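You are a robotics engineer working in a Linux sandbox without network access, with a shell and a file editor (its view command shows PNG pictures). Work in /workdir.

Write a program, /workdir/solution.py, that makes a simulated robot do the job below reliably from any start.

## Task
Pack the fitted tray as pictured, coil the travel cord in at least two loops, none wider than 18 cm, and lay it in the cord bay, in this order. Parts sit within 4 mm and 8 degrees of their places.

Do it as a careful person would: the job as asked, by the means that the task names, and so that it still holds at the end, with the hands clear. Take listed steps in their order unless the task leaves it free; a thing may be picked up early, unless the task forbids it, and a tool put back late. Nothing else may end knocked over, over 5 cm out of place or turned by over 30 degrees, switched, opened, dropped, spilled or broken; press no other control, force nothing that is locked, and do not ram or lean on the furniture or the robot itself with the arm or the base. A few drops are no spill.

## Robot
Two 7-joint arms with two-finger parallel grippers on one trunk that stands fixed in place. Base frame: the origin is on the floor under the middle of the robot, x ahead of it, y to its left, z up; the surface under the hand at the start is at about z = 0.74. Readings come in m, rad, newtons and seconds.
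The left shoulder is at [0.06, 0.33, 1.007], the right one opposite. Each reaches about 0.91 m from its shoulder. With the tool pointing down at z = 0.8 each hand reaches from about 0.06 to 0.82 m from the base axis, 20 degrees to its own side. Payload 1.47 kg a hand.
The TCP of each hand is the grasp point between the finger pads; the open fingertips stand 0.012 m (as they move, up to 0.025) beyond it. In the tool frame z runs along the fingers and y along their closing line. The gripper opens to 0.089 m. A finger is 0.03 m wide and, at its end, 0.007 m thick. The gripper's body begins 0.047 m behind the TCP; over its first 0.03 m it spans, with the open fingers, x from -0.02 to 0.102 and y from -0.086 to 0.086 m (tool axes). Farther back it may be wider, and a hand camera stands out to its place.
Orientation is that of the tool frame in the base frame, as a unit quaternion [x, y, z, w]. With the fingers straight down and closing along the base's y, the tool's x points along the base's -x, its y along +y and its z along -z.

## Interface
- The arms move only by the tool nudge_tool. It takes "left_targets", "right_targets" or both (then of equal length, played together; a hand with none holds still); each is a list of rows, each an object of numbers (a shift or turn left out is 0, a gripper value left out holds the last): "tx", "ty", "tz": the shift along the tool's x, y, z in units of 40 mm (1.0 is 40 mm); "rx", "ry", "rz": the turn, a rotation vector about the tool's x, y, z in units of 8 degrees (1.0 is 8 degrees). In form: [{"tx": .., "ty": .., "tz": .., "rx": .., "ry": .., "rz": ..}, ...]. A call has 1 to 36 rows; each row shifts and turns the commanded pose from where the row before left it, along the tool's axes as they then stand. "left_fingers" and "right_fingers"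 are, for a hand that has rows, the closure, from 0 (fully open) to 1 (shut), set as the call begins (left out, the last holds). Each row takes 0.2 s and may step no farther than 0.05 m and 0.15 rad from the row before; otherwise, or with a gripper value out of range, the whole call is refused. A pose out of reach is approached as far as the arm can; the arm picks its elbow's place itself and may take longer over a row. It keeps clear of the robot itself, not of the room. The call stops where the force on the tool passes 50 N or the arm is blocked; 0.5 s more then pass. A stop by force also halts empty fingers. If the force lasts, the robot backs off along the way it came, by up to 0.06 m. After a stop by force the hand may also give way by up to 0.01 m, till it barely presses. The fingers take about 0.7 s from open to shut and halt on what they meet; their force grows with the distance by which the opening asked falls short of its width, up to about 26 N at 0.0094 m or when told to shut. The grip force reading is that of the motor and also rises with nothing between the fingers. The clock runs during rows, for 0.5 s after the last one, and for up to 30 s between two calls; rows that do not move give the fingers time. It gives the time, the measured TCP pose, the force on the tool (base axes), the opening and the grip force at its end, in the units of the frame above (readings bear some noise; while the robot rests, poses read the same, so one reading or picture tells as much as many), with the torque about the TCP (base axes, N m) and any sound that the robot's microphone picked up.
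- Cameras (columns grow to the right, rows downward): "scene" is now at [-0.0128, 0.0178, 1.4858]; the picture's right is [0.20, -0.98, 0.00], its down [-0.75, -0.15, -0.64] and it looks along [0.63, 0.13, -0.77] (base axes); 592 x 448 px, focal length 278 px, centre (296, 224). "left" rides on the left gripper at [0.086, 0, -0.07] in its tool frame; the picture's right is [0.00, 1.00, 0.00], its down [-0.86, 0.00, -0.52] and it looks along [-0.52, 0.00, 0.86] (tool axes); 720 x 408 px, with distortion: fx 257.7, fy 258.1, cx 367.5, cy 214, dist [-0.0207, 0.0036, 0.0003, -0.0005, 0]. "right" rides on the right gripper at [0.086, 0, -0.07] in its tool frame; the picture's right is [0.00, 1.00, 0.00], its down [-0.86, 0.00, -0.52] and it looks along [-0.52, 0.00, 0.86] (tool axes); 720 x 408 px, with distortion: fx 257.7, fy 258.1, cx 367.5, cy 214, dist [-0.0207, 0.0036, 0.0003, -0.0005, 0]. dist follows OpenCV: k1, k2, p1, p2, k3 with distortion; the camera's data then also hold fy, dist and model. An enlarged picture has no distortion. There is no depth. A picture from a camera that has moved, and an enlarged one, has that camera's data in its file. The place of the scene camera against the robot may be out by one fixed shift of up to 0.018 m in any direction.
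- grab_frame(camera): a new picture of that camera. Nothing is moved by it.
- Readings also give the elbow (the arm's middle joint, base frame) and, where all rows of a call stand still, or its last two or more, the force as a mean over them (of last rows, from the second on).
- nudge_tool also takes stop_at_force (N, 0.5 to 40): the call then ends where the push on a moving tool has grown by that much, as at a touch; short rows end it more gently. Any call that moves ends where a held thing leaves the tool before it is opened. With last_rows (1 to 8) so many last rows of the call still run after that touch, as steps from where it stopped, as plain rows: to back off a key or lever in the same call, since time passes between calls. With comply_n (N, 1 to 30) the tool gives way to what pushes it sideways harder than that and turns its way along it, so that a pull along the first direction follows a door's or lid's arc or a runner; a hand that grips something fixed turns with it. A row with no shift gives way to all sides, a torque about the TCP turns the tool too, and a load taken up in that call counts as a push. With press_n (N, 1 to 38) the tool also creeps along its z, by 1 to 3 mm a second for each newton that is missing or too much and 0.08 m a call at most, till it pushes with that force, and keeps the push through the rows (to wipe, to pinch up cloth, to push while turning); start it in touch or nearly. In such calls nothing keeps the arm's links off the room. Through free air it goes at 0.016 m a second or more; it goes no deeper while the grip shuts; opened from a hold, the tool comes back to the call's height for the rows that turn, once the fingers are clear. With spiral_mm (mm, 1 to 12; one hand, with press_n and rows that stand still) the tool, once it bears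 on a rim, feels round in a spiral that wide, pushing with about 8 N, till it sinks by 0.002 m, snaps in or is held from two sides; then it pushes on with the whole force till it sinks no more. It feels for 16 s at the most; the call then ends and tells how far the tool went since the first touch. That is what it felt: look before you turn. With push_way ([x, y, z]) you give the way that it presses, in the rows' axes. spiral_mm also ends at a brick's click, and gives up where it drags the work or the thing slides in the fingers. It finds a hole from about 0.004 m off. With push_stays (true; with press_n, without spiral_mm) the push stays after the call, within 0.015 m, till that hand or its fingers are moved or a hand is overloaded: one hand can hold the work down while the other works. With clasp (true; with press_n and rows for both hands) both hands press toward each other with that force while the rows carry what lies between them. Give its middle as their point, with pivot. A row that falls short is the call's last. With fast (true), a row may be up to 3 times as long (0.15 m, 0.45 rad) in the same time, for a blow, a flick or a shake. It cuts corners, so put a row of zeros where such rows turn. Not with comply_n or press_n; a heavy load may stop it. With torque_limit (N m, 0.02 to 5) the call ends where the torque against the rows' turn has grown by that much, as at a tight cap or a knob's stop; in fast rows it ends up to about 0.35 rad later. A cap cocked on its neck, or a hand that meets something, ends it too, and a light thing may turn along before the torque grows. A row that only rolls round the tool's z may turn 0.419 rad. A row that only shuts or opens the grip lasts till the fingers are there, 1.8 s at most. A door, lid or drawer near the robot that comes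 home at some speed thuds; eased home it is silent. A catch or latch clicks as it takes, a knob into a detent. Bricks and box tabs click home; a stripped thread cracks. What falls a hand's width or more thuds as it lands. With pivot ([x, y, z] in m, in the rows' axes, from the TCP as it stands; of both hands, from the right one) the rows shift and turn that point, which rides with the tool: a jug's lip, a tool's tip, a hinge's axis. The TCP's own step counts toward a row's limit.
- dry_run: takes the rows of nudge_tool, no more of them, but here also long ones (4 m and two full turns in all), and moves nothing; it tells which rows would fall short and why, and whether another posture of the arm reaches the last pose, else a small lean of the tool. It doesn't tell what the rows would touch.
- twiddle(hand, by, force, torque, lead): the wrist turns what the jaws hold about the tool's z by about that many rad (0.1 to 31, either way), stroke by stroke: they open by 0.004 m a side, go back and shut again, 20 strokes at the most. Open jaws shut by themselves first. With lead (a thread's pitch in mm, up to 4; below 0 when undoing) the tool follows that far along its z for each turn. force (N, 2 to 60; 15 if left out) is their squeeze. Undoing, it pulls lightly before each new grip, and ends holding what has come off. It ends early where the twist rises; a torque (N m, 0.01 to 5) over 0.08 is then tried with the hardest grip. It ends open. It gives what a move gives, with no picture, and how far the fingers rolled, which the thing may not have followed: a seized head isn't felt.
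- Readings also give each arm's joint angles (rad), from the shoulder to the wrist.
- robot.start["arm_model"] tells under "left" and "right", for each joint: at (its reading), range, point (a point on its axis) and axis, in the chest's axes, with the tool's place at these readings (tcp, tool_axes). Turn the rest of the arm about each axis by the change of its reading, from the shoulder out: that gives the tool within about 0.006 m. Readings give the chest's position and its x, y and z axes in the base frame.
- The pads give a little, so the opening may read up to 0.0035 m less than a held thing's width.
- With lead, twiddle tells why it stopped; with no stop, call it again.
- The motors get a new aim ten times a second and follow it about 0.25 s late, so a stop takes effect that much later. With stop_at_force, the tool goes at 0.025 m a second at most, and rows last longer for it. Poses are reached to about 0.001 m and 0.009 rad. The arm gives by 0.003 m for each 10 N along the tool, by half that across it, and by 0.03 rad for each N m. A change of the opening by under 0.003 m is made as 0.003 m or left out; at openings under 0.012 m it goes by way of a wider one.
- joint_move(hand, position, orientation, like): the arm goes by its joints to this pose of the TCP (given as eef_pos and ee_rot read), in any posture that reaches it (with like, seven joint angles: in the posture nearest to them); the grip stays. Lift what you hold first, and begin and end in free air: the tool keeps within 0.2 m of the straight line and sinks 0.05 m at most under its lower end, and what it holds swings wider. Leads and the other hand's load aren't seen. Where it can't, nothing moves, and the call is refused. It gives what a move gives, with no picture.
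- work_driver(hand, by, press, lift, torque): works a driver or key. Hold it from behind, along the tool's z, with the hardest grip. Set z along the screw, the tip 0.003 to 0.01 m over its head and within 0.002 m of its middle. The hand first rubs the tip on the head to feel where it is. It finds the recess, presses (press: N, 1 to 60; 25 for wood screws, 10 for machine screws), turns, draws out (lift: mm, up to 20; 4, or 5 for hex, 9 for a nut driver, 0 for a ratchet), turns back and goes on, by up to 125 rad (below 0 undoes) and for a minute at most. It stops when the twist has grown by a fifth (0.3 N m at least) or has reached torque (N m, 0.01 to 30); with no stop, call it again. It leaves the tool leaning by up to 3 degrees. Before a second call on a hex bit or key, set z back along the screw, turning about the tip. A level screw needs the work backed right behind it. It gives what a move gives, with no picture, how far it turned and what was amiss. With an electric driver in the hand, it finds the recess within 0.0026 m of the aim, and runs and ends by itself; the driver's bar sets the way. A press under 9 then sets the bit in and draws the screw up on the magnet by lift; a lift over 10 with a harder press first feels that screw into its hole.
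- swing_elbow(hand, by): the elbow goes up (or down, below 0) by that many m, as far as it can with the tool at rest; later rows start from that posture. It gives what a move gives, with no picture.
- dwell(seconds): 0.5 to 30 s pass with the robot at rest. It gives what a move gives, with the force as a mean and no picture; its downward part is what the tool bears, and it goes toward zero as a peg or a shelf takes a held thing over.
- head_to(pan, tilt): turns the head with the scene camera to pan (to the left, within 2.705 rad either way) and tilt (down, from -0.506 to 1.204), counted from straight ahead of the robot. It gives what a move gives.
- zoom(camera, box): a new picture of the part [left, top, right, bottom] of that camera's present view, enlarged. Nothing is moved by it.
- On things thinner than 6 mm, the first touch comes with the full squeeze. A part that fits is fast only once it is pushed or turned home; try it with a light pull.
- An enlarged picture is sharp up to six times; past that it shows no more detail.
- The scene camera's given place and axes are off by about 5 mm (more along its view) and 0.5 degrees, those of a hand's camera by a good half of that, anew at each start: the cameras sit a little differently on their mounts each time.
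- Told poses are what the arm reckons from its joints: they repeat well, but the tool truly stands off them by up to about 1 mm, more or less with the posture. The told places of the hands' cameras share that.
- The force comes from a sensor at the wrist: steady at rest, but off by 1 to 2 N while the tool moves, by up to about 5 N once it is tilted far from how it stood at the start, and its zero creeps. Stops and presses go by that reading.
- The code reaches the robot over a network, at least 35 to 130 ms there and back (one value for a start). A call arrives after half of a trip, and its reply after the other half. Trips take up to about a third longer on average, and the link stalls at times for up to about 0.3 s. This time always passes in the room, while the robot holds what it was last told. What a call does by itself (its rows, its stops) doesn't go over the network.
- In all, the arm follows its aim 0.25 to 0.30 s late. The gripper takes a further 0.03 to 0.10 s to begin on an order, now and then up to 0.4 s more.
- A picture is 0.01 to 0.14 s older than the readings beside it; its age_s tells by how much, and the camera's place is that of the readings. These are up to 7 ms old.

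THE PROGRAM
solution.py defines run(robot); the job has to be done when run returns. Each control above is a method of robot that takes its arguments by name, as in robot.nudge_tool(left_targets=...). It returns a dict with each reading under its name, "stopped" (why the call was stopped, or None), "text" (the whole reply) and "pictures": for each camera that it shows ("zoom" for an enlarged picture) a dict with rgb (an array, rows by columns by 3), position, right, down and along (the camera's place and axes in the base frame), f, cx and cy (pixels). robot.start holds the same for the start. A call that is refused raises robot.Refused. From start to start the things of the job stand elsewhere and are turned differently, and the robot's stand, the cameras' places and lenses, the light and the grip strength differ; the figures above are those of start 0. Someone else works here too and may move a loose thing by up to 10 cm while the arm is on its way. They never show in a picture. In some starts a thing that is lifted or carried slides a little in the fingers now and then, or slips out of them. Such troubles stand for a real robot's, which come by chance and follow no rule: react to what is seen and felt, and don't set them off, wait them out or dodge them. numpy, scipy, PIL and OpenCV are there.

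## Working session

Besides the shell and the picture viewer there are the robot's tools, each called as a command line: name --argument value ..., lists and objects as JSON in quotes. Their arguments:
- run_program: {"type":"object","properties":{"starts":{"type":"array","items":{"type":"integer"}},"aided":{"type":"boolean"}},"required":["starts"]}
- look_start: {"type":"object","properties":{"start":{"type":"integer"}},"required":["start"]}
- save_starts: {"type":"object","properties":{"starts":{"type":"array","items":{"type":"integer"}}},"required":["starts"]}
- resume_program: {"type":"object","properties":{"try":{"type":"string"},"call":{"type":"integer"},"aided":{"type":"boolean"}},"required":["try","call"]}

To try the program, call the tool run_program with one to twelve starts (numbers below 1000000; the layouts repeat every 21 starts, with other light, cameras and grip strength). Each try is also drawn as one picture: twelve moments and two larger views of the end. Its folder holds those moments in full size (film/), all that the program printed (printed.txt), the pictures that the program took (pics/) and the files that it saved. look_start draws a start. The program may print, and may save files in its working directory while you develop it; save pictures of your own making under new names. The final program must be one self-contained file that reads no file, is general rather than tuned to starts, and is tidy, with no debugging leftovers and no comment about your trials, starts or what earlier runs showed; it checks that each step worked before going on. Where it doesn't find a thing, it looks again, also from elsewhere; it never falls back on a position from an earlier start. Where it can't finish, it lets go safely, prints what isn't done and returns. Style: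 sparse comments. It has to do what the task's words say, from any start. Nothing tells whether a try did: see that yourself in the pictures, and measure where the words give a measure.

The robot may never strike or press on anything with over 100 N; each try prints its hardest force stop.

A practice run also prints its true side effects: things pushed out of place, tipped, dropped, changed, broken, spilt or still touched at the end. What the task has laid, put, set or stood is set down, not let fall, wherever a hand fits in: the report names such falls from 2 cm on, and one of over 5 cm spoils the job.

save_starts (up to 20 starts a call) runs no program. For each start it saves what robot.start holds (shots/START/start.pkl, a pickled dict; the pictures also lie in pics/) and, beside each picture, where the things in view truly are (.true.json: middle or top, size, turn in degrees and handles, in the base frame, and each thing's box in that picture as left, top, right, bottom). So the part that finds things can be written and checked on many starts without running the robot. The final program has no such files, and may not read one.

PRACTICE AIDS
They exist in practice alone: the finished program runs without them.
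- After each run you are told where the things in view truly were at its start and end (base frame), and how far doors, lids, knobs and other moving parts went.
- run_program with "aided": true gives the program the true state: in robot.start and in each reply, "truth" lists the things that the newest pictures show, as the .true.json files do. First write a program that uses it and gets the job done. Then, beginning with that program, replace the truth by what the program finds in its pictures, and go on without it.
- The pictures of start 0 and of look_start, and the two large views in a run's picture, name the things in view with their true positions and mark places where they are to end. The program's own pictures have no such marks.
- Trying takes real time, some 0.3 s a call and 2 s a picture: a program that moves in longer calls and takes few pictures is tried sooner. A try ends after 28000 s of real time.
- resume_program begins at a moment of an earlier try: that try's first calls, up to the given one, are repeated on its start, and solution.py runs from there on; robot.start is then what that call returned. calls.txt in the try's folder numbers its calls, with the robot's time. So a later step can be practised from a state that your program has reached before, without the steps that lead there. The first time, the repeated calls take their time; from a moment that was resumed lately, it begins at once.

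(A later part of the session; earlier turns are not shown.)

```bash
cd /workdir; cat dev/src/35_tray.py dev/src/40_parts.py dev/src/45_find.py
```

```text
# ---------------------------------------------------------------- the tray

TRAY_HALF = vec(0.125, 0.188)
RING_TOP = TABLE + 0.0175
RINGS = {"nozzle": (0.090, 0.150, 0.0282), "spray": (0.090, 0.028, 0.0167), "diffuser": (0.010, 0.048, 0.0427)}
RING_WALL = 0.0024


def tray_edges(eye, inner):
    """Points on the tray's level edges, and their bright-to-dark directions, in its own frame."""
    edges = []

    def line(a, b, z, way):
        points = np.linspace([*a, z], [*b, z], int(np.linalg.norm(np.subtract(a, b)) / 0.006))
        edges.append(np.c_[points, np.tile([*way, 0], (len(points), 1))])

    for way in vec([1, 0], [-1, 0], [0, 1], [0, -1]):
        side = way[::-1] * (TRAY_HALF - 0.015)
        z = RIM if inner or eye[:2] @ way < np.abs(way) @ TRAY_HALF else TABLE
        line(way * TRAY_HALF - side, way * TRAY_HALF + side, z, way)
        if inner:
            middle, side = vec(0.090, 0.085) + way * [0.0211, 0.0242], way[::-1] * 0.017
            line(middle - side, middle + side, RING_TOP, way)
    if inner:
        for sign in (-1, 1):
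            line((0.0452 + sign * 0.0018, -0.17), (0.0452 + sign * 0.0018, -0.02), RIM, (sign, 0))
            line((-0.045, -0.0102 + sign * 0.0018), (0.035, -0.0102 + sign * 0.0018), RIM, (0, sign))
        for x, y, radius in RINGS.values():
            ways = yawed(np.arange(0, 2 * np.pi, 0.005 / radius))[:, :, 0]
            edges.append(np.c_[vec(x, y, RING_TOP) + radius * ways, -ways])
            edges.append(np.c_[vec(x, y, RING_TOP) + (radius + RING_WALL) * ways, ways])
    return np.split(np.concatenate(edges), 2, axis=1)


def from_tray(tray, points):
    return points @ yawed(tray[2]).T + [tray[0], tray[1], 0]


def to_tray(tray, points):
    return (points - [tray[0], tray[1], 0]) @ yawed(tray[2])


def warmth(image):
    return np.log((image[..., 0] + 4) / (image[..., 2] + 4))


def spot_tray(view):
    """Rough pose (x, y, yaw) of the warm rectangle on the cool table, or None."""
    step = 0.004
    image = warmth(masked(view))
    middle = view.on_plane(view.centre, TABLE) * [1, 1, 0]
    grid = np.mgrid[-100:101, -125:126, 0:1][..., 0].transpose(1, 2, 0) * step + UP * (TABLE + 0.015)
    a, b = np.round(2 * TRAY_HALF / step / 2).astype(int)
    best = (0.08, None)
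    for yaw in np.radians(np.arange(-20, 21, 4)):
        points = middle + grid @ yawed(yaw).T
        flat = sample(image, view.project(points))
        known = np.isfinite(flat).astype(np.float32)

        def mean(top, bottom, left, right):
            kernel = np.zeros((2 * a + 13, 2 * b + 13), np.float32)
            kernel[top:bottom, left:right] = 1
            total, count = (cv2.filter2D(m, -1, kernel, borderType=cv2.BORDER_CONSTANT)
                            for m in (np.nan_to_num(flat), known))
            return np.where(count > 0.25 * kernel.sum(), total / (count + 1), np.nan)

        steps = [mean(6, 12, 6, -6) - mean(0, 6, 6, -6), mean(6, -6, 6, 12) - mean(6, -6, 0, 6),
                 mean(6, -6, -12, -6) - mean(6, -6, -6, None)]
        score = np.nan_to_num(np.prod(np.clip(steps, 0, None), 0) ** (1 / 3))
        i = np.unravel_index(score.argmax(), score.shape)
        if score[i] > best[0]:
            best = (score[i], vec(*points[i][:2], yaw))
    return best[1]


def fit_tray(views, tray, hidden=(), hands=None, reaches=(9, 5, 3, 2, 1.5)):
    """The tray's pose from its edges; with hands (one for each view) their camera mounts are fitted too."""
    images = [masked(view, hidden) for view in views]
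    owners = list(dict.fromkeys(hands or []))

    def mount(x):
        for view, hand in zip(views, hands or []):
            view.place(x[3 + 6 * owners.index(hand):][:6])

    def gather(x, reach):
        mount(x)
        marks = []
        for view, image in zip(views, images):
            image = image[..., 0].copy() if reach < 4 else 100 * warmth(image)
            points, ways = tray_edges(to_tray(x, view.p), reach < 4)
            uv, out, on = (view.project(from_tray(x, points + 1e-4 * d)) for d in (0, ways, np.cross(ways, UP)))
            normals = unit(on - uv)[:, ::-1] * [1, -1]
            normals *= np.sign((normals * (out - uv)).sum(1))[:, None]
            seen = np.isfinite(sample(image, uv))
            uv, normals = uv[seen], normals[seen]
            offsets = find_edges(image, uv, normals, reach * max(1, view.scale(from_tray(x, UP * RIM)) / 800), True)
            marks.append((points[seen], uv + offsets[:, None] * normals, normals))

        def distances(y):
            mount(y)
            return np.concatenate([((view.project(from_tray(y, points)) - uv) * normals).sum(1)
                                   for view, (points, uv, normals) in zip(views, marks)])
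        return distances

    x, share = settle(np.concatenate([tray] + [hand.mount for hand in owners]),
                      [0.02, 0.02, 0.05] + [0.004, 0.004, 0.005, 0.006, 0.006, 0.006] * len(owners), gather, reaches)
    mount(x)
    for i, hand in enumerate(owners):
        hand.mount = x[3 + 6 * i:][:6]
    return x[:3], share


# ---------------------------------------------------------------- the parts

def loft(levels, a, b=None, power=2.0, corners=40):
    """Convex pieces between rounded sections along z, from millimetres."""
    angle = np.arange(corners) * 2 * np.pi / corners
    circle = np.c_[np.cos(angle), np.sin(angle)]
    sections = [np.c_[np.sign(circle) * np.abs(circle) ** (2 / e) * [x, y], np.full(corners, z)] / 1000
                for z, x, y, e in np.broadcast(levels, a, a if b is None else b, power)]
    return [np.r_[low, high] for low, high in zip(sections, sections[1:])]


def laid(pieces, way, at=(0, 0, 0)):
    """The same pieces with their z along a level direction."""
    axes = np.array([np.cross(UP, way), UP, way])
    return [piece @ axes + at for piece in pieces]


HANDLE_WAY = yawed(np.radians(-101.3))[:, 0]
SHAPES = {
    "diffuser": loft([0, 13, 18, 28.5, 36.5, 56], [40, 40, 37, 29.2, 25.5, 25.5]),
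    "nozzle": loft([0, 15.5, 27.7, 35.6, 44.4, 54], [25.5, 25.5, 27.2, 27.6, 28, 28],
                   [25.5, 25.5, 20, 15.5, 10.4, 7.5], [2, 2, 2.3, 2.55, 2.7, 3]),
    "adapter": loft([0, 38.5], 19, 16, 12) + loft([38.5, 40], [19, 17.8], [16, 14.8], 12),
    "spray": loft([0, 49.3], 14) + loft([49.3, 58], 10.3) + loft([58, 69.7], 5.6),
    "cap": loft([0, 22.6, 24], [14, 14, 12.55]),
    "brush": laid(loft([-75, -71, 7], [5, 8, 8]) + loft([7, 73], 15.7), vec(1, 0, 0), 0.0155 * UP),
    "dryer": laid(loft([0, 3, 10, 20, 32, 60, 80, 100, 120, 140, 162],
                       [8.5, 16.8, 24, 29.9, 34.5, 36.6, 33.6, 28.9, 25.1, 21.9, 20.7]), vec(1, 0, 0))
    + laid(loft([25, 52, 100, 119, 120, 136], [16.8, 17.8, 16.4, 13.1, 6.5, 5], [14, 14.8, 13.9, 12.7, 7.9, 4], 2.8),
           HANDLE_WAY, (0.054, 0, 0)),
    "plug": laid(loft([-34, -15.3, -13, 10.6, 13.3, 17.9], [5.4, 6.9, 9.6, 13.4, 16.9, 16.3],
                      [5.2, 7, 7.8, 9, 9, 9]), vec(1, 0, 0)),
}


def frame(p, R):
    T = np.eye(4)
    T[:3, :3], T[:3, 3] = R, p
    return T


def moved(T, points):
    return points @ T[:3, :3].T + T[:3, 3]


def placed(name, T):
    return [moved(T, piece) for piece in SHAPES[name]]


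def outline(view, pieces, step):
    """Points that make up the silhouette of the pieces, and its outward normals in the picture."""
    hulls = []
    for piece in pieces:
        uv = view.project(piece)
        ring = cv2.convexHull(uv.astype(np.float32), returnPoints=False)[:, 0]
        ring = np.r_[ring, ring[0]]
        sides = np.diff(uv[ring], axis=0)
        normals = unit(sides)[:, ::-1] * [1, -1]
        hulls.append((piece[ring], np.r_[0, np.linalg.norm(sides, axis=1).cumsum()], normals,
                      (uv[ring[1:]] * normals).sum(1)))
    points, ways = [], []
    for corners, length, normals, _ in hulls:
        s = np.arange(step / 2, length[-1], max(step, length[-1] / 400))
        points.append(np.array([np.interp(s, length, c) for c in corners.T]).T)
        ways.append(normals[np.searchsorted(length, s) - 1])
    points, ways = np.concatenate(points), np.concatenate(ways)
    beyond = view.project(points) + 0.6 * ways
    free = np.all([(beyond @ normals.T - level).max(1) > 0 for _, _, normals, level in hulls], 0)
    return points[free], ways[free]


def fit_shape(name, T, views, spread, reaches, about=None, hidden=(), above=0):
    """The pose near T at which the shape's silhouette meets the edges, and the share that does.

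    spread: how far it may shift (m) and turn (rad) along the axes of the frame about; reaches in mm."""
    about = frame(T[:3, 3], np.eye(3)) if about is None else about
    free = np.flatnonzero(spread)
    images = [masked(view, hidden) for view in views]
    inside = np.linalg.solve(about, T)

    def pose(x):
        change = np.zeros(6)
        change[free] = x
        return about @ frame(change[:3], turn(change[3:])) @ inside

    def gather(x, reach):
        marks, now = [], pose(x)
        for view, image in zip(views, images):
            scale = view.scale(now[:3, 3]) / 1000
            points, normals = outline(view, placed(name, now), max(2.5, 2 * scale))
            seen = np.isfinite(sample(image, view.project(points))[:, 0]) & (points[:, 2] > above)
            if seen.sum() > 5:
                uv, normals = view.project(points[seen]), normals[seen]
                offsets = find_edges(image, uv, normals, max(1.5, reach * scale))
                marks.append((view, moved(np.linalg.inv(now), points[seen]), uv + offsets[:, None] * normals,
                              normals / max(scale, 0.7)))
        return lambda y: np.concatenate([np.zeros(0)] + [
            ((view.project(moved(pose(y), points)) - uv) * normals).sum(1) for view, points, uv, normals in marks])

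    x, share = settle(np.zeros(len(free)), np.array(spread)[free], gather, reaches)
    return pose(x), share


# ---------------------------------------------------------------- finding the parts

# Logarithmic brightness, red/green and blue/green against the table, then the spread of each.
PAINTS = {
    "table": (-0.15, 0.0, 0.0, 0.3, 0.02, 0.02),
    "tray": (-0.15, 0.17, -0.22, 0.4, 0.03, 0.04),
    "grey": (-0.7, 0.06, -0.02, 0.3, 0.025, 0.02),
    "white": (0.0, 0.1, -0.07, 0.35, 0.028, 0.025),
    "black": (-1.7, 0.06, -0.04, 0.45, 0.08, 0.07),
    "pink": (-0.3, 0.5, 0.08, 0.45, 0.17, 0.07),
    "wood": (-0.7, 0.31, -0.32, 0.45, 0.07, 0.11),
    "blue": (-0.7, -0.26, 0.36, 0.4, 0.11, 0.12),
}
# The tray throws warm light on what stands in it.
WARMED = {"grey": vec(0, 0.075, -0.08), "white": vec(0, 0.04, -0.045), "black": vec(0, 0.11, -0.11)}
COATS = {
    "diffuser": ["black grey"] * 3 + ["black"] * 2,
    "nozzle": ["grey"] * 4 + ["grey black"],
    "adapter": ["white grey", "white"],
    "spray": ["pink white", "white", "white"],
    "cap": ["pink"] * 2,
    "brush": ["wood", "wood", "wood black"],
    "dryer": ["blue black"] * 3 + ["blue"] * 5 + ["blue black"] * 7,
    "plug": ["black"] * 5,
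}
POSTURES = {"dryer": frame(0.042 * UP, turn([0.24, 0.14, 0])), "plug": frame(0.009 * UP, np.eye(3))}
# The turn after which a part looks the same again; round parts have none.
PERIODS = {"nozzle": np.pi, "adapter": np.pi, "brush": 2 * np.pi, "dryer": 2 * np.pi, "plug": 2 * np.pi}


def tones(image):
    r, g, b = np.moveaxis(np.log(image + 6), -1, 0)
    return np.stack([(r + g + b) / 3, r - g, b - g], -1)


def table_tint(views, tray):
    """The colour of the table in one camera's pictures, taken round the front of the tray."""
    spots = from_tray(tray, box_points(np.arange(-0.3, 0.1, 0.01), np.arange(-0.35, 0.35, 0.01), [TABLE]))
    spots = spots[(np.abs(to_tray(tray, spots)[:, :2]) > TRAY_HALF + 0.04).any(1)]
    return np.nanmedian(np.concatenate([tones(sample(masked(view), view.project(spots))) for view in views]), 0)


def paints(view):
    """How likely each pixel shows each paint; NaN on the gripper."""
    if view.paints is None:
        tone = tones(view.rgb) - view.tint.astype(np.float32)
        free = ~view.gripper()
        ground = [tone[..., 0][free & (np.abs(tone[..., 1:] - PAINTS[name][1:3]).max(2) < 0.04)] - brighter
                  for name, brighter in (("table", 0), ("tray", 0.12))]
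        tone[..., 0] -= np.percentile(np.concatenate(ground + [np.zeros(200)]), 70)

        def fit(name, shift=0):
            middle, spread = np.float32(PAINTS[name]).reshape(2, 3)
            return (1 + (((tone - middle - np.float32(shift)) / spread) ** 2).sum(2) / 8) ** -5.5 / spread.prod()

        fits = {name: fit(name) for name in PAINTS}
        for name, shift in WARMED.items():
            fits[name] = 0.55 * fits[name] + 0.25 * fit(name, shift / 2) + 0.2 * fit(name, shift)
        total = np.where(free, sum(fits.values()) + 3, np.nan)
        view.paints = {name: fits[name] / total for name in fits}
    return view.paints


def coat(view, names):
    return sum(paints(view)[name] for name in names.split())


def average(values, axis=None, default=0.0):
    """Mean of the known values, drawn toward the default where there are hardly any."""
    return (np.nansum(values, axis) + 0.5 * default) / (np.isfinite(values).sum(axis) + 0.5)


def likeness(name, T, views):
    """How well the colours inside the silhouette suit the part, in the worse half of the views."""
    rates = []
    for view in views:
        best = np.full(view.rgb.shape[:2], -1, np.float32)
        for piece, names in zip(placed(name, T), COATS[name]):
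            mask = view.cover([piece.mean(0) + 0.9 * (piece - piece.mean(0))])
            best[mask] = np.maximum(best[mask], coat(view, names)[mask])
        if (best >= 0).sum() > 80:
            rates.append(best[best >= 0].mean())
    return np.mean(sorted(rates)[:len(rates) // 2 + 1]) if rates else 0.0


def guesses(name, views, spots, postures, count=4):
    """Likely poses of a part that lies in one of the postures at one of the spots, by colour alone."""
    inner, outer, images = [], [], []
    for piece, names in zip(SHAPES[name], COATS[name]):
        way = piece[2::10] - piece.mean(0)
        inner.append(piece.mean(0) + 0.7 * way)
        outer.append(piece[2::10] + 0.008 * unit(way))
        images.append([coat(view, names) for view in views])

    def rate(points, pictures):
        return average(np.array([sample(image, view.project(points)) for view, image in zip(views, pictures)]), 0, 0.3)

    core = len(inner) // 2
    rated = []
    for posture in postures:
        turned = frame(moved(posture, inner[core].mean(0)) * [-1, -1, 0], np.eye(3)) @ posture
        rough = rate(spots[:, None] + moved(turned, inner[core][::3]), images[core]).mean(1)
        near = spots[np.argsort(-rough)[:min(2500, (rough > 0.35).sum() + 1)], None]
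        score = np.mean([rate(near + moved(turned, a), pictures).mean(1) ** 2
                         - 0.6 * rate(near + moved(turned, b), pictures).mean(1) ** 2
                         for a, b, pictures in zip(inner, outer, images)], 0)
        rated += [(score[i], near[i, 0], turned) for i in np.argsort(-score)[:150]]
    picks = []
    for _, spot, turned in sorted(rated, key=lambda entry: -entry[0]):
        alike = [np.abs(turned[:2, :2] - other[:2, :2]).max() for at, other in picks if np.abs(spot - at).max() < 0.025]
        if len(picks) < count and len(alike) < 2 and min(alike, default=1) > 0.6:
            picks.append((spot, turned))
    return [frame(spot, np.eye(3)) @ turned for spot, turned in picks]


def best_fit(name, starts, views, spread, reaches, **options):
    """The best pose reached from several starts, and its score from 0 to 1."""
    fits = [fit_shape(name, T, views, spread, reaches, **options) for T in starts]
    return max([(T, share * likeness(name, T, views)) for T, share in fits], key=lambda fit: fit[1])


def find(name, views, spots):
    """The best pose of a part that rests at one of the spots, and its score."""
    rest = POSTURES.get(name, np.eye(4))
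    yaws = np.arange(0, PERIODS.get(name, 0.1), np.pi / 8 if name in ("nozzle", "adapter") else np.pi / 16)
    spread = vec(0.01, 0.01, 0, 0, 0, 0.3 * (name in PERIODS))
    starts = guesses(name, views, spots, [frame(0, yawed(yaw)) @ rest for yaw in yaws], 6 if name in PERIODS else 4)
    T, _ = best_fit(name, starts, views, spread, (7, 5, 3, 2))
    twists = {"nozzle": (0, -0.3, 0.3), "adapter": (0, np.pi / 2)}.get(name, (0,))
    for _ in range(2):
        starts = [frame(T[:3, 3] + shift, yawed(twist) @ T[:3, :3])
                  for twist in twists for shift in box_points((-0.002, 0.002), (-0.002, 0.002), [0])]
        T, score = best_fit(name, starts + [T], views, spread, (4, 2.5, 1.5, 1.5))
    return T, score
```

```bash
cd /workdir; cat dev/src/50_room.py dev/src/55_move.py dev/src/57_look.py
```

```text
# ---------------------------------------------------------------- what stands in the way

CELL = 0.004
CORNER = vec(-0.3, -0.9)
CELLS = np.mgrid[0:400, 0:420, 0:1][..., 0].transpose(1, 2, 0) * CELL + [*CORNER, TABLE]
TALL = 2.0
TRAY_BLOCKS = [  # x from, x to, y from, y to and height in mm, in the tray's frame
    (-125, 125, -188, 188, 5), (-125, -121, -188, 188, 29), (121, 125, -188, 188, 29), (-125, 125, -188, -184, 29),
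    (-125, 125, 184, 188, 29), (43, 47, -188, -8, 29), (-55, 47, -12, -8, 29), (-35, 55, 3, 93, 18),
    (62, 118, 9, 180, 18), (71, 99, -37, -17, 24), (63, 106, -177, -105, 24), (21, 38, 109, 171, 43),
    (-33, -17, 98, 180, 43), (-118, -112, 125, 155, 43), (-98, -53, 30, 54, 43)]


def stamp(heights, pieces):
    """Raise a height map to the tops of these convex pieces."""
    for piece in pieces:
        hull = cv2.convexHull(((piece[:, :2] - CORNER)[:, ::-1] / CELL * 8).round().astype(np.int32))
        layer = cv2.fillConvexPoly(np.zeros_like(heights), hull, float(piece[:, 2].max()), shift=3)
        np.maximum(heights, layer, out=heights)
    return heights


def hand_points(gap):
    """Points on the fingers, and on the rest of the hand, in tool axes."""
    tip, half, across = tip_depth(gap), gap / 2, np.linspace(-0.014, 0.014, 5)
    fingers = np.r_[box_points(across, (half, half + 0.007), (tip, tip - 0.008, tip - 0.016)),
                    box_points(across, (half, half + 0.007, half + 0.014), np.arange(tip - 0.024, -0.035, -0.008))]
    body = np.concatenate([
        box_points((-0.018, 0, 0.018), np.linspace(0, 0.6 * half + 0.055, 5), (-0.047, -0.07)),
        box_points((0.04, 0.06, 0.08, 0.1), (0.01, 0.028), (-0.047, -0.07, -0.09)),
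        (0.042 * yawed(np.linspace(0, np.pi, 7))[:, None, :, 0] - np.outer(np.arange(0.08, 0.2, 0.022), UP)).reshape(-1, 3)])
    return [np.r_[points, points * [1, -1, 1]] for points in (fingers, body)]


class Relief:
    """A height map that tells how far things stay above it."""

    def __init__(self, heights):
        self.maps = {0: heights}

    def at(self, points, radius=0):
        if radius not in self.maps:
            self.maps[radius] = cv2.dilate(self.maps[0], disc(radius / CELL))
        i = np.clip(((points[..., :2] - CORNER) / CELL).round().astype(int), 0, np.array(CELLS.shape[:2]) - 1)
        return self.maps[radius][i[..., 0], i[..., 1]]

    def above(self, p, R, points, radius):
        points = p[..., None, :] + points @ np.swapaxes(R, -1, -2)
        return (points[..., 2] - self.at(points, radius)).min(-1)

    def hand(self, p, R, gap, radius):
        fingers, body = hand_points(gap)
        return np.minimum(self.above(p, R, fingers, radius), self.above(p, R, body, radius + 0.008) - 0.004)

    def arm(self, joints):
        elbow, wrist = joints[:, 3:4], np.concatenate([joints[:, 5:], (joints[:, 3:4] + joints[:, 5:6]) / 2], 1)
        return np.min([(points[..., 2] - self.at(points, r)).min(1) - r for points, r in ((elbow, 0.09), (wrist, 0.06))], 0)


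class Room:
    """The tray, the parts, and a height map of everything else."""

    def __init__(self):
        self.tray, self.parts = None, {}
        self.seen = np.full(CELLS.shape[:2], TABLE, np.float32)
        self.walls = np.zeros(CELLS.shape[:2], bool)

    def carve(self, views, where):
        """Keep standing only what hides the bare table in all of these views."""
        bare = [cv2.GaussianBlur(coat(view, "table"), (0, 0), 0.7) for view in views]
        cells = np.argwhere(where & (CELLS[..., 0] > self.tray[0] - 0.36) & ~self.walls & ~self.on_tray(CELLS, 0.006))
        for z in np.r_[np.arange(TABLE, 0.83, 0.005), np.arange(0.83, 1.0, 0.015), TALL]:
            points = CELLS[tuple(cells.T)] + (min(z, 1.0) - TABLE) * UP
            values = np.array([sample(image, view.project(points)) for view, image in zip(views, bare)])
            free = (values > 0.7).any(0)
            known = free | (np.isfinite(values).sum(0) >= 2) | (z > TABLE)
            self.seen[tuple(cells[known].T)] = z
            cells = cells[known & ~free]
            if not len(cells):
                break

    def on_tray(self, points, margin=0.0):
        return (np.abs(to_tray(self.tray, points)[..., :2]) < TRAY_HALF + margin).all(-1)

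    def find_walls(self):
        x, y, _ = np.moveaxis(CELLS - [*self.tray[:2], 0], -1, 0)
        tall = self.seen == TALL
        left = (tall[np.abs(x[:, 0] - 0.1) < 0.15].mean(0) > 0.85) & (y[0] > 0.3)
        back = (tall[:, np.abs(y[0] + 0.35) < 0.12].mean(1) > 0.85) & (x[:, 0] > 0.2)
        self.walls = (left.cumsum() > 0) | (back.cumsum() > 0)[:, None]

    def forget(self, name):
        """Take a known part out of the height map; its own shape stands for it."""
        if name in self.parts:
            footprint = stamp(np.zeros_like(self.seen), placed(name, self.parts[name]))
            self.seen[cv2.dilate(footprint, disc(8 if name == "dryer" else 3)) > 0] = TABLE

    def relief(self, without=None):
        heights = self.seen.copy()
        if self.tray is None:
            return Relief(heights)
        tall, run = heights == TALL, np.zeros_like(heights)
        for i in range(1, len(run)):
            run[i] = (run[i - 1] + CELL) * (heights[i] > TABLE + 0.05)
        behind = np.abs(CELLS[..., 1] - self.tray[1]) < 0.25
        leaning = TABLE + np.maximum(0.015 + 1.2 * run, 0.1 * ~behind)  # leaflets lean back
        heights[tall] = leaning[tall]
        heights[self.walls] = TALL
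        stamp(heights, [from_tray(self.tray, box_points(b[:2], b[2:4], b[4:]) / 1000) + TABLE * UP for b in TRAY_BLOCKS])
        for name, T in self.parts.items():
            if name != without:
                stamp(heights, placed(name, T))
        return Relief(heights)


# ---------------------------------------------------------------- moving about

SAFE = 0.04


def outward(hand, p):
    return unit((p - hand.chain.shoulder) * [1, 1, 0])


class Bench:
    """Both arms in the room."""

    def __init__(self, robot):
        self.link, self.room = Link(robot), Room()
        self.hands = self.left, self.right = Hand(self.link, "left"), Hand(self.link, "right")

    def aloft(self, hand, relief, p, R, extra, q=None):
        """A pose well clear of everything that is reached from this one in a straight line."""
        gap, up = hand.gap, max(0, SAFE + extra - relief.hand(p, R, hand.gap, 0.024))
        spots = np.array([p + min(up, 0.3) * UP - pull * outward(hand, p) for pull in (0, 0.02, 0.04, 0.07, 0.1, 0.15, 0.2)])
        angles, miss = hand.chain.inverse(spots, np.tile(R, (len(spots), 1, 1)), q, swivel=0 if q is None else q[2])
        for spot, q in zip(spots[miss < 0.001], angles[miss < 0.001]):
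            line = relief.hand(np.linspace(p, spot, 12), R, gap, 0.004)
            if line.min() >= min(line[0], 0.01) - 0.001 and relief.hand(spot, R, gap, 0.024) > SAFE - 0.005:
                return spot, q
        return None

    def travel(self, hand, p, R):
        """Take the empty hand to a pose, over everything in between."""
        if np.linalg.norm(hand.p - p) < 0.004 and np.linalg.norm(rotvec(hand.R.T @ R)) < 0.03:
            return
        relief, now = self.room.relief(), hand.read("joint angles")
        for extra in (0, 0.03, 0.07, 0.12, 0.2):
            start, goal = self.aloft(hand, relief, hand.p, hand.R, extra, now), self.aloft(hand, relief, p, R, extra)
            if start is None or goal is None:
                continue
            tcp, tool, joints, _ = hand.chain.forward(np.linspace(start[1], goal[1], 20))
            if relief.hand(tcp, tool, hand.gap, 0.016).min() > SAFE - 0.015 and relief.arm(joints).min() > 0:
                if np.linalg.norm(start[0] - hand.p) > 0.002:
                    hand.move(start[0])
                hand.jump(goal[0], R, goal[1])
                if np.linalg.norm(goal[0] - p) > 0.002 and hand.move(p, R):
                    raise Trouble(f"the {hand.side} hand was held up on its way")
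                return
        raise Trouble(f"there is no clear way for the {hand.side} hand")

    def park(self, hand):
        side = 0.28 if hand is self.left else -0.45
        self.travel(hand, vec(0.33, side, 1.08), aim())

    def go(self, hand, p, R):
        """Travel with the other arm out of the way."""
        self.park(self.left if hand is self.right else self.right)
        try:
            self.travel(hand, p, R)
        except Trouble as why:
            log("via park:", why)  #D
            self.park(hand)
            self.travel(hand, p, R)

    def glance(self, hand, eye, target, facing, size=None):
        """A picture of the target from about there, or None if the hand cannot get there."""
        relief = self.room.relief()
        tries = [viewpoint(eye - pull * outward(hand, eye), target, np.radians(facing + more))
                 for pull in (0, 0.03, 0.06, 0.1, 0.15, 0.2) for more in (0, 30, -30)]
        p, R = map(np.array, zip(*tries))
        q, miss = hand.chain.inverse(p, R)
        fine = (miss < 0.001) & (relief.hand(p, R, hand.gap, 0.024) > SAFE) & (relief.arm(hand.chain.forward(q)[2]) > 0)
        for i in np.flatnonzero(fine)[:2]:
            try:
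                self.go(hand, p[i], R[i])
                return hand.look() if size is None else hand.look(target, size)
            except Trouble as why:
                log("glance:", why)  #D
        return None

    def tour(self, hand, centre, stops, size=None):
        """Pictures from several stops: (eye, target) from the centre, and the heading faced."""
        centre = vec(centre[0], centre[1], TABLE)
        views = [self.glance(hand, centre + eye, centre + [*target, 0], facing, size) for eye, target, facing in stops]
        views = [view for view in views if view is not None]
        if not views:
            raise Trouble(f"the {hand.side} hand cannot get a view")
        return views


# ---------------------------------------------------------------- surveying the table

ORDER = ["diffuser", "nozzle", "adapter", "spray", "cap", "brush", "dryer"]
LEFT_TRAY = [((-0.06, 0.05, 0.27), (-0.02, 0.02), -100), ((-0.06, -0.06, 0.27), (-0.02, -0.02), 70)]
LEFT_SIDE = [((-0.05, 0.2, 0.3), (0.05, 0.35), 30), ((0.1, 0.25, 0.3), (0.08, 0.35), 20)]
RIGHT_TRAY = [((-0.06, -0.05, 0.27), (-0.02, -0.02), 100), ((-0.1, -0.02, 0.3), (-0.05, -0.02), 0),
              ((-0.08, -0.12, 0.3), (-0.03, -0.1), -70)]
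RIGHT_SIDE = [((-0.06, -0.25, 0.35), (-0.02, -0.33), -70), ((-0.18, -0.37, 0.33), (-0.16, -0.37), 0),
              ((0.14, -0.34, 0.33), (0.16, -0.34), 0), ((-0.02, -0.55, 0.35), (0.0, -0.42), 90)]
FRONT = [((-0.22, -0.1, 0.33), (-0.22, -0.05), 80), ((-0.25, 0.06, 0.33), (-0.22, 0.1), 80)]
ROUND = [((-0.08, 0.07, 0.24), (0, 0), -20), ((-0.08, -0.09, 0.24), (0, 0), 25)]
FOUND = 0.44


class Surveyor(Bench):
    """Knows where things are."""

    def survey(self):
        room = self.room
        self.park(self.right)
        for eye in ((0.55, 0.09, 1.17), (0.52, -0.02, 1.2), (0.45, 0.2, 1.2), (0.6, 0.12, 1.12)):
            first = self.glance(self.left, vec(*eye), vec(eye[0] + 0.03, eye[1], TABLE), 0)
            tray = spot_tray(first) if first else None
            if tray is not None:
                break
        else:
            raise Trouble("the tray is nowhere to be seen")
        tray, _ = fit_tray([first], tray)
        left = [first] + self.tour(self.left, tray, LEFT_TRAY)
        beside = self.tour(self.left, tray, LEFT_SIDE)
        right = self.tour(self.right, tray, RIGHT_TRAY)
        loose = self.tour(self.right, tray, RIGHT_SIDE)
        views = left + beside + right + loose
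        hands = [self.left] * len(left + beside) + [self.right] * len(right + loose)
        room.tray, share = fit_tray(views, tray, hands=hands)
        log("tray", room.tray, round(share, 2))  #D
        for hand in self.hands:
            own = [view for view, owner in zip(views, hands) if owner is hand]
            hand.tint = table_tint(own, room.tray)
            for view in own:
                view.tint = hand.tint
        room.carve(views, ~room.walls)
        room.find_walls()
        for name in ORDER:
            self.search(name, beside if name == "dryer" else loose)
            room.forget(name)

    def spots(self, views):
        """Where something might rest within these views."""
        spots = box_points(np.arange(0.25, 1.05, 0.005), np.arange(-0.7, 0.6, 0.005), [TABLE])
        inside = [np.abs(view.project(spots) / view.rgb.shape[1::-1] - 0.5).max(1) < 0.48 for view in views]
        spots = spots[(np.sum(inside, 0) >= min(2, len(views))) & (Relief(self.room.walls * TALL).at(spots) == 0)]
        spots[self.room.on_tray(spots), 2] = FLOOR
        return spots

    def search(self, name, views):
        """Look for a part anywhere in these views."""
        spots = self.spots(views)
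        for other, T in self.room.parts.items():
            if other != name:
                spots = spots[np.linalg.norm(spots[:, :2] - T[:2, 3], axis=1) > 0.02]
        T, score = find(name, views, spots) if len(spots) else (None, 0)
        log("search", name, None if T is None else T[:3, 3], round(score, 2))  #D
        self.room.parts.pop(name, None)
        if score > FOUND:
            self.room.parts[name] = T
        return score > FOUND

    def others(self, name):
        return [piece for other, T in self.room.parts.items() if other != name for piece in placed(other, T)]

    def confirm(self, name, views):
        """Fit a part anew near where it was last seen."""
        if name not in self.room.parts:
            return False
        T = self.room.parts[name]
        spread = vec(0.004, 0.004, 0, 0, 0, 0.1 * (name in PERIODS))
        above = RING_TOP if np.linalg.norm((T - self.place(name))[:2, 3]) < 0.01 else 0
        starts = [frame(shift, np.eye(3)) @ T for shift in np.r_[[vec(0, 0, 0)], box_points((-0.003, 0.003), (-0.003, 0.003), [0])]]
        fit, score = best_fit(name, starts, views, spread, (4, 2.5, 1.5, 1.5), above=above)
        colour = likeness(name, fit, views)
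        log("confirm", name, (fit - T)[:3, 3] * 1000, round(np.degrees(rotvec(fit[:3, :3] @ T[:3, :3].T)[2]), 1), round(colour, 2), round(score / (colour + 1e-9), 2))  #D
        there = colour > 0.2 and score > 0.55 * colour
        if there:
            self.room.parts[name] = fit
        return there

    def place(self, name):
        """The pose in which a part belongs."""
        x, y, z, yaw = PLACES[name]
        T = frame(from_tray(self.room.tray, vec(x, y, TABLE + z)), yawed(self.room.tray[2] + np.radians(yaw)))
        if name == "cap" and "spray" in self.room.parts:
            T[:2, 3] = self.room.parts["spray"][:2, 3]
        return T

    def refit_tray(self, views, hidden):
        tray, share = fit_tray(views, self.room.tray, hidden, reaches=(3.9, 3, 2, 1.5))
        log("refit tray", (tray - self.room.tray) * 1000, round(share, 2))  #D
        if share > 0.55:
            self.room.tray = tray

    def beside_tray(self, points):
        return to_tray(self.room.tray, points)[..., 1] < -TRAY_HALF[1]

    def review_loose(self):
        """Look again at everything to the right of the tray."""
        room = self.room
        views = self.tour(self.right, room.tray, RIGHT_SIDE)
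        room.carve(views, self.beside_tray(CELLS))
        for name in [name for name, T in room.parts.items() if self.beside_tray(T[:3, 3])]:
            if self.confirm(name, views) or self.search(name, views):
                room.forget(name)

    def locate(self, name):
        """The present pose of a part, from new pictures."""
        room = self.room
        if name in room.parts and self.beside_tray(room.parts[name][:3, 3]):
            self.review_loose()
        elif name in room.parts:
            middle = moved(room.parts[name], np.concatenate(SHAPES[name]).mean(0))
            on_tray = room.on_tray(middle)
            hand = self.left if middle[1] > room.tray[1] else self.right
            views = self.tour(hand, middle, ROUND, 0.25) if on_tray or middle[1] < room.tray[1] + 0.2 else self.tour(hand, room.tray, LEFT_SIDE)
            if on_tray:
                self.refit_tray(views, self.others(None))
            if not self.confirm(name, views):
                self.search(name, views)
        for hand, stops in ((self.right, RIGHT_TRAY), (self.right, RIGHT_SIDE), (self.left, LEFT_SIDE), (self.right, FRONT)):
            if name not in room.parts and self.search(name, self.tour(hand, room.tray, stops)):
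                room.forget(name)
        if name not in room.parts:
            raise Trouble(f"the {name} is nowhere to be seen")
        return room.parts[name]
```

```bash
cd /workdir; cat dev/src/58_pack.py dev/src/60_trace.py
```

```text
# ---------------------------------------------------------------- packing

PLACES = {  # x, y, height and yaw in the tray's frame
    "diffuser": (0.010, 0.048, 0.005, 0), "nozzle": (0.090, 0.150, 0.005, 90), "adapter": (0.090, 0.085, 0.005, 90),
    "spray": (0.090, 0.028, 0.005, 0), "cap": (0.090, 0.028, 0.0543, 0), "brush": (0.085, -0.096, 0.005, -90),
    "dryer": (-0.1106, 0.139, 0.041, 0)}
BAY = vec(-0.039, -0.098, FLOOR)
BAY_HALF = vec(0.080, 0.084)
HOVER = 0.06
DRYER_DETOUR = vec((-0.125, 0.27, 0.81), (-0.245, 0.19, 0.81), (-0.245, -0.06, 0.81))  # draws its cord off the tray
OPENING = 0.013
FEELING = np.r_[[vec(0, 0, 0)], 0.003 * yawed(np.arange(6) * np.pi / 3)[:, :, 0]]
ANY = range(0, 360, 12)
HOLDS = {  # headings of the hand on the upright part, the width gripped, and how low the fingers go
    "diffuser": [(ANY, 0.051, 0.037)],
    "nozzle": [((90, 270), 0.056, 0.028)],
    "adapter": [((0, 180), 0.032, 0.027), ((90, 270), 0.038, 0.027)],
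    "spray": [(ANY, 0.028, 0.022)],
    "cap": [(ANY, 0.028, 0.004)],
}
ROUGH_HOLDS = {"nozzle": [(ANY, 0.056, 0.003)], "adapter": [(ANY, 0.048, 0.012)]}  # good enough to fetch it
Plan = collections.namedtuple("Plan", "cost hand grip width goal twist")


def grips(name, rough):
    """Tool poses in the part's own frame, the widths gripped and what each costs."""
    def grip(pad, R, width, depth, cost):
        return frame(pad - R[:, 2] * (tip_depth(width) - depth), R), width, cost

    def across(pad, yaws, rolls, width, depth):
        return [grip(pad, aim(yaw, pitch) @ turn([roll, 0, 0]), width, depth - 0.011 * abs(roll), 2 * abs(roll) + abs(pitch))
                for yaw in yaws for pitch in np.radians([-12, 0, 12]) for roll in np.radians(rolls)]

    def upright(holds, extra):
        return [grip(UP * (low + 0.009 * np.cos(pitch) + 0.015 * abs(np.sin(pitch))) - short * yawed(yaw)[:, 0],
                     aim(yaw, pitch), width, 0.009, extra + 2 * pitch ** 2 + 200 * short)
                for yaws, width, low in holds for yaw in np.radians(yaws) for pitch in np.radians([-15, -8, *range(0, 61, 6)])
                for short in ((0, 0.005) if pitch > 0.7 else (0,))]

    if name == "dryer":
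        ways = across(vec(0.054, 0, 0) + 0.058 * HANDLE_WAY, [heading(HANDLE_WAY)], range(-16, 17, 4), 0.0357, 0.011)
    elif name == "brush":
        ways = across(vec(-0.015, 0, 0.0155), (0, np.pi), range(-36, 37, 4), 0.016, 0.009)
    else:
        ways = upright(HOLDS[name], 0) + upright(ROUGH_HOLDS.get(name, []) if rough else [], 0.7)
    return [np.array(column) for column in zip(*ways)]


def effort(hand, relief, poses, gaps):
    """The cost of working at these tool poses (infinite if out of reach or too tight), and the turn of the wrist."""
    cost, wound = np.full(len(poses), np.inf), np.zeros(len(poses))
    for gap in np.unique(gaps):
        i = np.flatnonzero((gaps == gap) & (poses[:, 2, 2] < -0.3) & hand.chain.near_enough(poses[:, :3, 3], poses[:, :3, :3]))
        i = i[relief.hand(poses[i, :3, 3], poses[i, :3, :3], gap, 0.004) > 0.0012]
        if not len(i):
            continue
        p, R = poses[i, :3, 3], poses[i, :3, :3]
        tight = sum(relief.hand(p - 0.015 * R[:, :, 2], R, gap, r) < 0.002 for r in (0.008, 0.016, 0.028))
        q, miss = hand.chain.inverse(p + 0.002 * outward(hand, p), R)
        miss += hand.chain.inverse(p + HOVER * UP, R, q, 16)[1]
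        stretch = np.minimum(hand.chain.inverse(p + 0.02 * outward(hand, p), R, q, 16)[1], 0.02)
        fine = (miss < 0.001) & (np.abs(q[:, 6]) < 2.75) & (relief.arm(hand.chain.forward(q)[2]) > 0)
        cost[i] = np.where(fine, 0.3 * tight + 80 * stretch + 0.02 * q[:, 6] ** 2 + 0.3 * q[:, 4] ** 2, np.inf)
        wound[i] = np.sign(hand.chain.axes[0, 2]) * (q[:, 0] + q[:, 2] - q[:, 6])
    return cost, wound


class Packer(Surveyor):
    """Picks the parts up and sets them down."""

    cord_trails = True

    def plans(self, name, T, goal, twists, rough=False):
        """Ways to take a part from T to the goal, turned there by one of the twists; the best first."""
        relief, (G, widths, costs) = self.room.relief(name), grips(name, rough)
        found = []
        for hand in self.hands:
            take, before = effort(hand, relief, T @ G, widths + OPENING)
            best = np.argsort(take + costs)[:min(np.isfinite(take).sum(), 60)]
            for twist in twists if len(best) else ():
                end = goal @ frame(0, yawed(twist))
                leave, after = effort(hand, relief, end @ G[best], widths[best] + 0.008)
                spin = rotvec(end[:3, :3] @ T[:3, :3].T)[2]
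                spin = after - before[best] + wrap(spin - after + before[best])
                total = take[best] + costs[best] + leave + 0.1 * spin ** 2
                found += [Plan(c, hand, G[i], widths[i], end, s) for c, i, s in zip(total, best, spin) if np.isfinite(c)]
        return sorted(found, key=lambda plan: plan.cost)

    def route(self, name, plan, start, end):
        """Tool poses that carry the part as low as may be between two tool poses, or None."""
        relief, hand, a, b = self.room.relief(name), plan.hand, start[:3, 3], end[:3, 3]
        load = moved(np.linalg.inv(plan.grip), np.concatenate(SHAPES[name])[::2])
        spin = plan.twist + wrap(rotvec(end[:3, :3] @ start[:3, :3].T)[2] - plan.twist)
        tilt = rotvec(yawed(-spin) @ end[:3, :3] @ start[:3, :3].T)
        lines = [[a, a + at * (b - a) + bow * unit(np.cross(UP, b - a)), b]
                 for bow in (0, 0.04, -0.04, 0.08, -0.08, 0.13, -0.13) for at in (0.3, 0.5, 0.7)]
        if name == "dryer" and self.cord_trails:
            lines = [[a, *from_tray(self.room.tray, DRYER_DETOUR), b]]
        ways = []
        for line in lines:
            p = resample(np.array(line), 0.015)
            u = np.linspace(0, 1, len(p))
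            R = yawed(spin * u) @ turn(np.outer(np.minimum(3 * u, 1), tilt)) @ start[:3, :3]
            need = 0.012 - np.minimum(relief.above(p, R, load, 0.012), relief.hand(p, R, plan.width, 0.012))
            lift = maximum_filter1d(need.clip(0.015), 5)
            ways.append((lift.mean() + lift.max() + 0.003 * len(p), p + np.outer(lift, UP), R))
        for _, p, R in sorted(ways, key=lambda way: way[0])[:8]:
            q, miss = hand.chain.inverse(p, R)
            if p[:, 2].max() < 1.0 and miss.max() < 0.001 and relief.arm(hand.chain.forward(q)[2]).min() > 0:
                return list(zip(p, R))
        return None

    def workable(self, name, T, plans):
        return next((plan for plan in plans[:12] if self.route(name, plan, T @ plan.grip, plan.goal @ plan.grip)), None)

    def plan(self, name, T):
        """How to bring a part to its place, or else to the cord bay for a better grip."""
        place = self.place(name)
        twists = np.arange(0, 2 * np.pi, PERIODS.get(name, np.pi / 12))
        plan = self.workable(name, T, self.plans(name, T, place, twists))
        staged = np.linalg.norm(to_tray(self.room.tray, T[:3, 3]) - BAY) < 0.02
        if plan and (plan.cost < 1.5 or staged or name == "dryer"):
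            return plan
        options = [plan] if plan else []
        for yaw in np.arange(0, PERIODS.get(name, 0.1), np.pi / 6):
            stop = frame(from_tray(self.room.tray, BAY), yawed(yaw))
            onward = self.plans(name, stop, place, twists)
            if onward:
                options += [way._replace(cost=way.cost + 0.5 * onward[0].cost) for way in self.plans(name, T, stop, twists, True)]
        plan = self.workable(name, T, sorted(options, key=lambda way: way.cost))
        if not plan:
            raise Trouble(f"the {name} cannot be reached")
        return plan

    def seated(self, name):
        T, place = self.room.parts[name], self.place(name)
        middle = np.concatenate(SHAPES[name]).mean(0)
        off = moved(T, middle) - moved(place, middle)
        twist = wrap(rotvec(T[:3, :3] @ place[:3, :3].T)[2], PERIODS[name]) if name in PERIODS else 0
        log("seated?", name, off * 1000, round(np.degrees(twist), 1))  #D
        return np.linalg.norm(off) < 0.0045 and abs(twist) < np.radians(7)

    def pick(self, name, plan):
        """Close the hand on the part; gives the part's pose in the tool's axes."""
        hand, parts = plan.hand, self.room.parts
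        tool, before = parts[name] @ plan.grip, parts[name]
        self.go(hand, tool[:3, 3] + HOVER * UP, tool[:3, :3])
        hand.fingers(plan.width + OPENING)
        middle = moved(parts[name], np.concatenate(SHAPES[name]).mean(0))
        if not self.confirm(name, [hand.look(middle, 0.2)]) or np.abs(parts[name] - before)[:3, 3].max() > 0.006:
            raise Trouble(f"the {name} has been moved")
        tool = parts[name] @ plan.grip
        p, R = tool[:3, 3], tool[:3, :3]
        near = p - 0.015 * R[:, 2]
        hand.move(vec(*near[:2], hand.p[2]), R)
        if hand.follow([(near, R), (p, R)], stop_at_force=6):
            hand.move(hand.p + HOVER * UP)
            raise Trouble(f"the fingers met something beside the {name}")
        hand.fingers(0)
        log("gripped", name, hand.side, round(hand.gap, 4), plan.width, (hand.p - p) * 1000, hand.read("gripper_force"))  #D
        if not 0.62 * plan.width < hand.gap < plan.width + 0.004:
            self.release(hand, plan.width + OPENING)
            raise Trouble(f"the grip on the {name} is wrong")
        held = np.linalg.solve(frame(hand.p, hand.R), parts[name])
        held[1, 3] = np.linalg.inv(plan.grip)[1, 3]
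        return held

    def release(self, hand, gap):
        hand.fingers(gap)
        back = hand.p - 0.015 * hand.R[:, 2]
        hand.follow([(back, hand.R), (back + (HOVER - 0.015) * UP, hand.R)])

    def in_hand(self, name, hand, held):
        """The held part's pose in the tool's axes as the camera sees it, and the score."""
        tool = frame(hand.p, hand.R)
        view = hand.look(moved(tool @ held, np.concatenate(SHAPES[name]).mean(0)), 0.16)
        T, score = best_fit(name, [tool @ held], [view], vec(0.004, 0.001, 0.004, 0, 0.1, 0), (5, 3, 2, 1.5, 1.5), about=tool)
        return np.linalg.solve(tool, T), score

    def carry(self, name, hand, poses, **options):
        """Move with a part in the hand, and notice if it is lost."""
        gap, held = hand.gap, np.linalg.solve(frame(hand.p, hand.R), self.room.parts[name])
        stop = hand.follow(poses, **options)
        self.room.parts[name] = frame(hand.p, hand.R) @ held
        if hand.gap < 0.5 * gap or "left the tool" in (stop or ""):
            log("LOST", name, stop, hand.gap, self.room.parts[name][:3, 3])  #D
            self.room.parts[name] = self.resting(name, self.room.parts[name])
            hand.move(hand.p + HOVER * UP)
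            raise Trouble(f"the {name} slipped out of the fingers")
        return stop

    def resting(self, name, T):
        """Where a part would stand if it came straight down."""
        ground = FLOOR if self.room.on_tray(T[:3, 3]) else TABLE
        return frame(vec(*T[:2, 3], ground), yawed(heading(T[:3, 0]))) @ POSTURES.get(name, np.eye(4))

    def set_down(self, name, plan, held):
        """Lower the part by touch; where it bears on a rim, try a little to the side."""
        hand, tool = plan.hand, plan.goal @ np.linalg.inv(held)
        p, R, high = tool[:3, 3], tool[:3, :3], []
        for shift in [*FEELING, None]:
            at = p + (FEELING[np.argmin(np.array(high) - 0.002 * (np.arange(len(high)) == 0))] if shift is None else shift)
            self.carry(name, hand, [(vec(*at[:2], max(hand.p[2] + 0.004 * bool(high), p[2] + 0.02)), R), (at + 0.02 * UP, R)], stop_at_force=6)
            self.carry(name, hand, [(at - 0.004 * UP, R)], step=0.002, stop_at_force=4)
            high.append(hand.p[2] - p[2])
            log("down", (hand.p - p) * 1000, hand.read("wrist_force"))  #D
            if high[-1] < 0.0055:
                break
        if name == "cap" and plan.goal[2, 3] > RIM:
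            for force in (16, 24):
                self.carry(name, hand, [(hand.p - 0.012 * UP, R)], step=0.001, stop_at_force=force)
                log("push", force, (hand.p - p) * 1000, hand.read("wrist_force"))  #D
                if hand.p[2] - p[2] < high[-1] - 0.0011:
                    break
            hand.move(vec(*at[:2], hand.p[2] + 0.0005), R)

    def transfer(self, name, plan):
        hand, parts = plan.hand, self.room.parts
        held = self.pick(name, plan)
        first, score = self.in_hand(name, hand, held)
        log("first", (first - held)[:3, 3] * 1000, np.degrees(rotvec(first[:3, :3] @ held[:3, :3].T)), round(score, 2))  #D
        route = self.route(name, plan, frame(hand.p, hand.R), plan.goal @ np.linalg.inv(held))
        if route is None:
            self.release(hand, plan.width + OPENING)
            raise Trouble(f"there is no way for the {name}")
        stop = self.carry(name, hand, route[:1] + route[1::2] + route[-1:])
        log("carried", stop, "lift", round(max(p[2] for p, _ in route) - route[0][0][2], 3), round(hand.gap, 4), hand.read("wrist_force"))  #D
        second, score = self.in_hand(name, hand, first)
        log("second", (second - first)[:3, 3] * 1000, np.degrees(rotvec(second[:3, :3] @ first[:3, :3].T)), round(score, 2))  #D
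        slide = second @ np.linalg.inv(first)
        if np.abs(second - first)[:3, 3].max() > 0.0035 or np.linalg.norm(rotvec(slide[:3, :3])) > 0.08:
            held = slide @ held
        self.set_down(name, plan, held)
        self.cord_trails &= name != "dryer"
        parts[name] = plan.goal
        self.release(hand, plan.width + 0.008)

    def pack(self, name):
        for _ in range(7):
            try:
                T = self.locate(name)
                if self.seated(name):
                    return
                plan = self.plan(name, T)
                log("plan", name, plan.hand.side, round(plan.cost, 2), "tilt", round(np.degrees(np.arccos(-0.9999 * (T @ plan.grip)[2, 2]))), "spin", round(np.degrees(plan.twist)), plan.goal[:3, 3])  #D
                self.transfer(name, plan)
            except Trouble as trouble:
                print(trouble)
        raise Trouble(f"the {name} is not in its place")


# ---------------------------------------------------------------- tracing the cord

CORD_LENGTH = 1.10
CORD_STEP = 0.01
UNSEEN = 0.45
# How a search goes: its breadth, the price of a bend, the sharpest bend, and a box in the tray's frame to keep to.
Search = collections.namedtuple("Search", "beam stiffness bends box")
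LOOSE = Search(400, 2.0, 4, vec((-0.5, -0.9, 0), (0.3, 0.5, 0.79)))
LIFTED = Search(2500, 2.0, 4, vec((-0.5, -0.9, 0), (0.3, 0.5, 0.81)))
COILED = Search(1200, 0.8, 6, vec((-0.121, -0.184, 0), (0.043, 0.01, 0.79)))


def cord_evidence(view):
    """Per pixel: 1 on thin black lines, about a half where it cannot be told, else 0."""
    grey = view.rgb.mean(2)
    width = view.f * 0.005 / max(view.p[2] - FLOOR, 0.1)
    ground = cv2.morphologyEx(grey, cv2.MORPH_CLOSE, disc(2.2 * width))
    level = np.median(grey)
    black = np.clip((0.72 - grey / level) / 0.36, 0, 1)
    thin = np.clip((0.85 - grey / (ground + 1)) / 0.45, 0, 1)
    evidence = black * np.maximum(thin, UNSEEN)
    evidence[view.gripper()] = UNSEEN
    return cv2.GaussianBlur(evidence.astype(np.float32), (0, 0), 0.25 * width)


def trace_cord(views, root, way, tray, search, length=CORD_LENGTH):
    """The cord's middle line from its root on, by a beam search over all views; with its support."""
    maps, beam = [cord_evidence(view) for view in views], search.beam
    widths = [view.f * 0.0035 / (view.p[2] - FLOOR) for view in views]
    bends = np.array(list(itertools.product(np.arange(-search.bends, search.bends + 1) * 0.09, np.arange(-2, 3) * 0.11)))
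    shifts = box_points(*[np.arange(-3, 4) * 0.002] * 3)
    paths = (root + shifts)[:, None]
    angles = np.tile([heading(way), np.arcsin(way[2])], (len(paths), 1))
    last, cost, support = np.zeros((len(paths), 2)), 2e4 * (shifts ** 2).sum(1), np.zeros((len(paths), 0))
    for _ in range(int(round(length / CORD_STEP))):
        a = angles[:, None] + bends
        step = CORD_STEP * np.stack([np.cos(a[..., 0]) * np.cos(a[..., 1]),
                                     np.sin(a[..., 0]) * np.cos(a[..., 1]), np.sin(a[..., 1])], -1)
        ends = paths[:, -1, None] + step
        seen = np.array([sample(m, v.project(np.stack([ends, ends - step / 2])), UNSEEN).mean(0)
                         for m, v in zip(maps, views)])
        at = to_tray(tray, ends)
        height = at[..., 2] - np.where((np.abs(at[..., :2]) < TRAY_HALF).all(-1), FLOOR, TABLE) - 0.0025
        prior = (cost[:, None] + search.stiffness * ((bends ** 2).sum(1) + ((bends - last[:, None]) ** 2).sum(-1))
                 + 0.5 * np.abs(height) + 150 * np.maximum(-0.002 - height, 0)
                 + 15 * np.abs(at - np.clip(at, *search.box)).sum(-1))
        picks = np.argsort((prior + 2 * (1 - seen.mean(0))).ravel())[:8 * beam]
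        cells = np.c_[ends.reshape(-1, 3)[picks] / [0.002, 0.002, 0.003], a.reshape(-1, 2)[picks] / 0.15]
        picks = picks[np.sort(np.unique(cells.round() @ 1009.0 ** np.arange(5), return_index=True)[1])]
        i, j = np.unravel_index(picks[:3 * beam], prior.shape)
        seen = seen[:, i, j]
        if paths.shape[1] > 12:
            for k, view in enumerate(views):  # pixels that the path already explains count less
                old, new = view.project(paths[:, :-10]), view.project(ends[i, j])[:, None]
                near = np.clip(((old[i] - new) ** 2).sum(-1).argmin(1), 1, old.shape[1] - 2)
                along, off = unit(old[i, near + 1] - old[i, near - 1]), new[:, 0] - old[i, near]
                off -= along * np.clip((off * along).sum(1), -2 * widths[k], 2 * widths[k])[:, None]
                seen[k] *= np.clip(np.linalg.norm(off, axis=1) / widths[k], 0.55, 1)
        total = prior[i, j] + 2 * (1 - seen.mean(0))
        keep = np.argsort(total)[:beam]
        i, j, cost = i[keep], j[keep], total[keep]
        paths, angles, last = np.concatenate([paths[i], ends[i, j, None]], 1), a[i, j], bends[j]
        support = np.c_[support[i], seen.mean(0)[keep]]
    return paths[0], support[0]


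def headings(cord):
    return np.degrees(np.unwrap(heading(np.gradient(cord, axis=0))))


def loop_widths(cord):
    """The widths of the whole turns that the cord makes round its middle, counted back from its end."""
    angle = np.unwrap(heading(cord - cord[len(cord) // 5:].mean(0)))
    turns = np.abs(angle - angle[-1]) // (2 * np.pi)
    loops = [cord[turns == n, :2] for n in range(int(turns.max()))]
    return [np.linalg.norm(loop[:, None] - loop, axis=2).max() for loop in loops]
```

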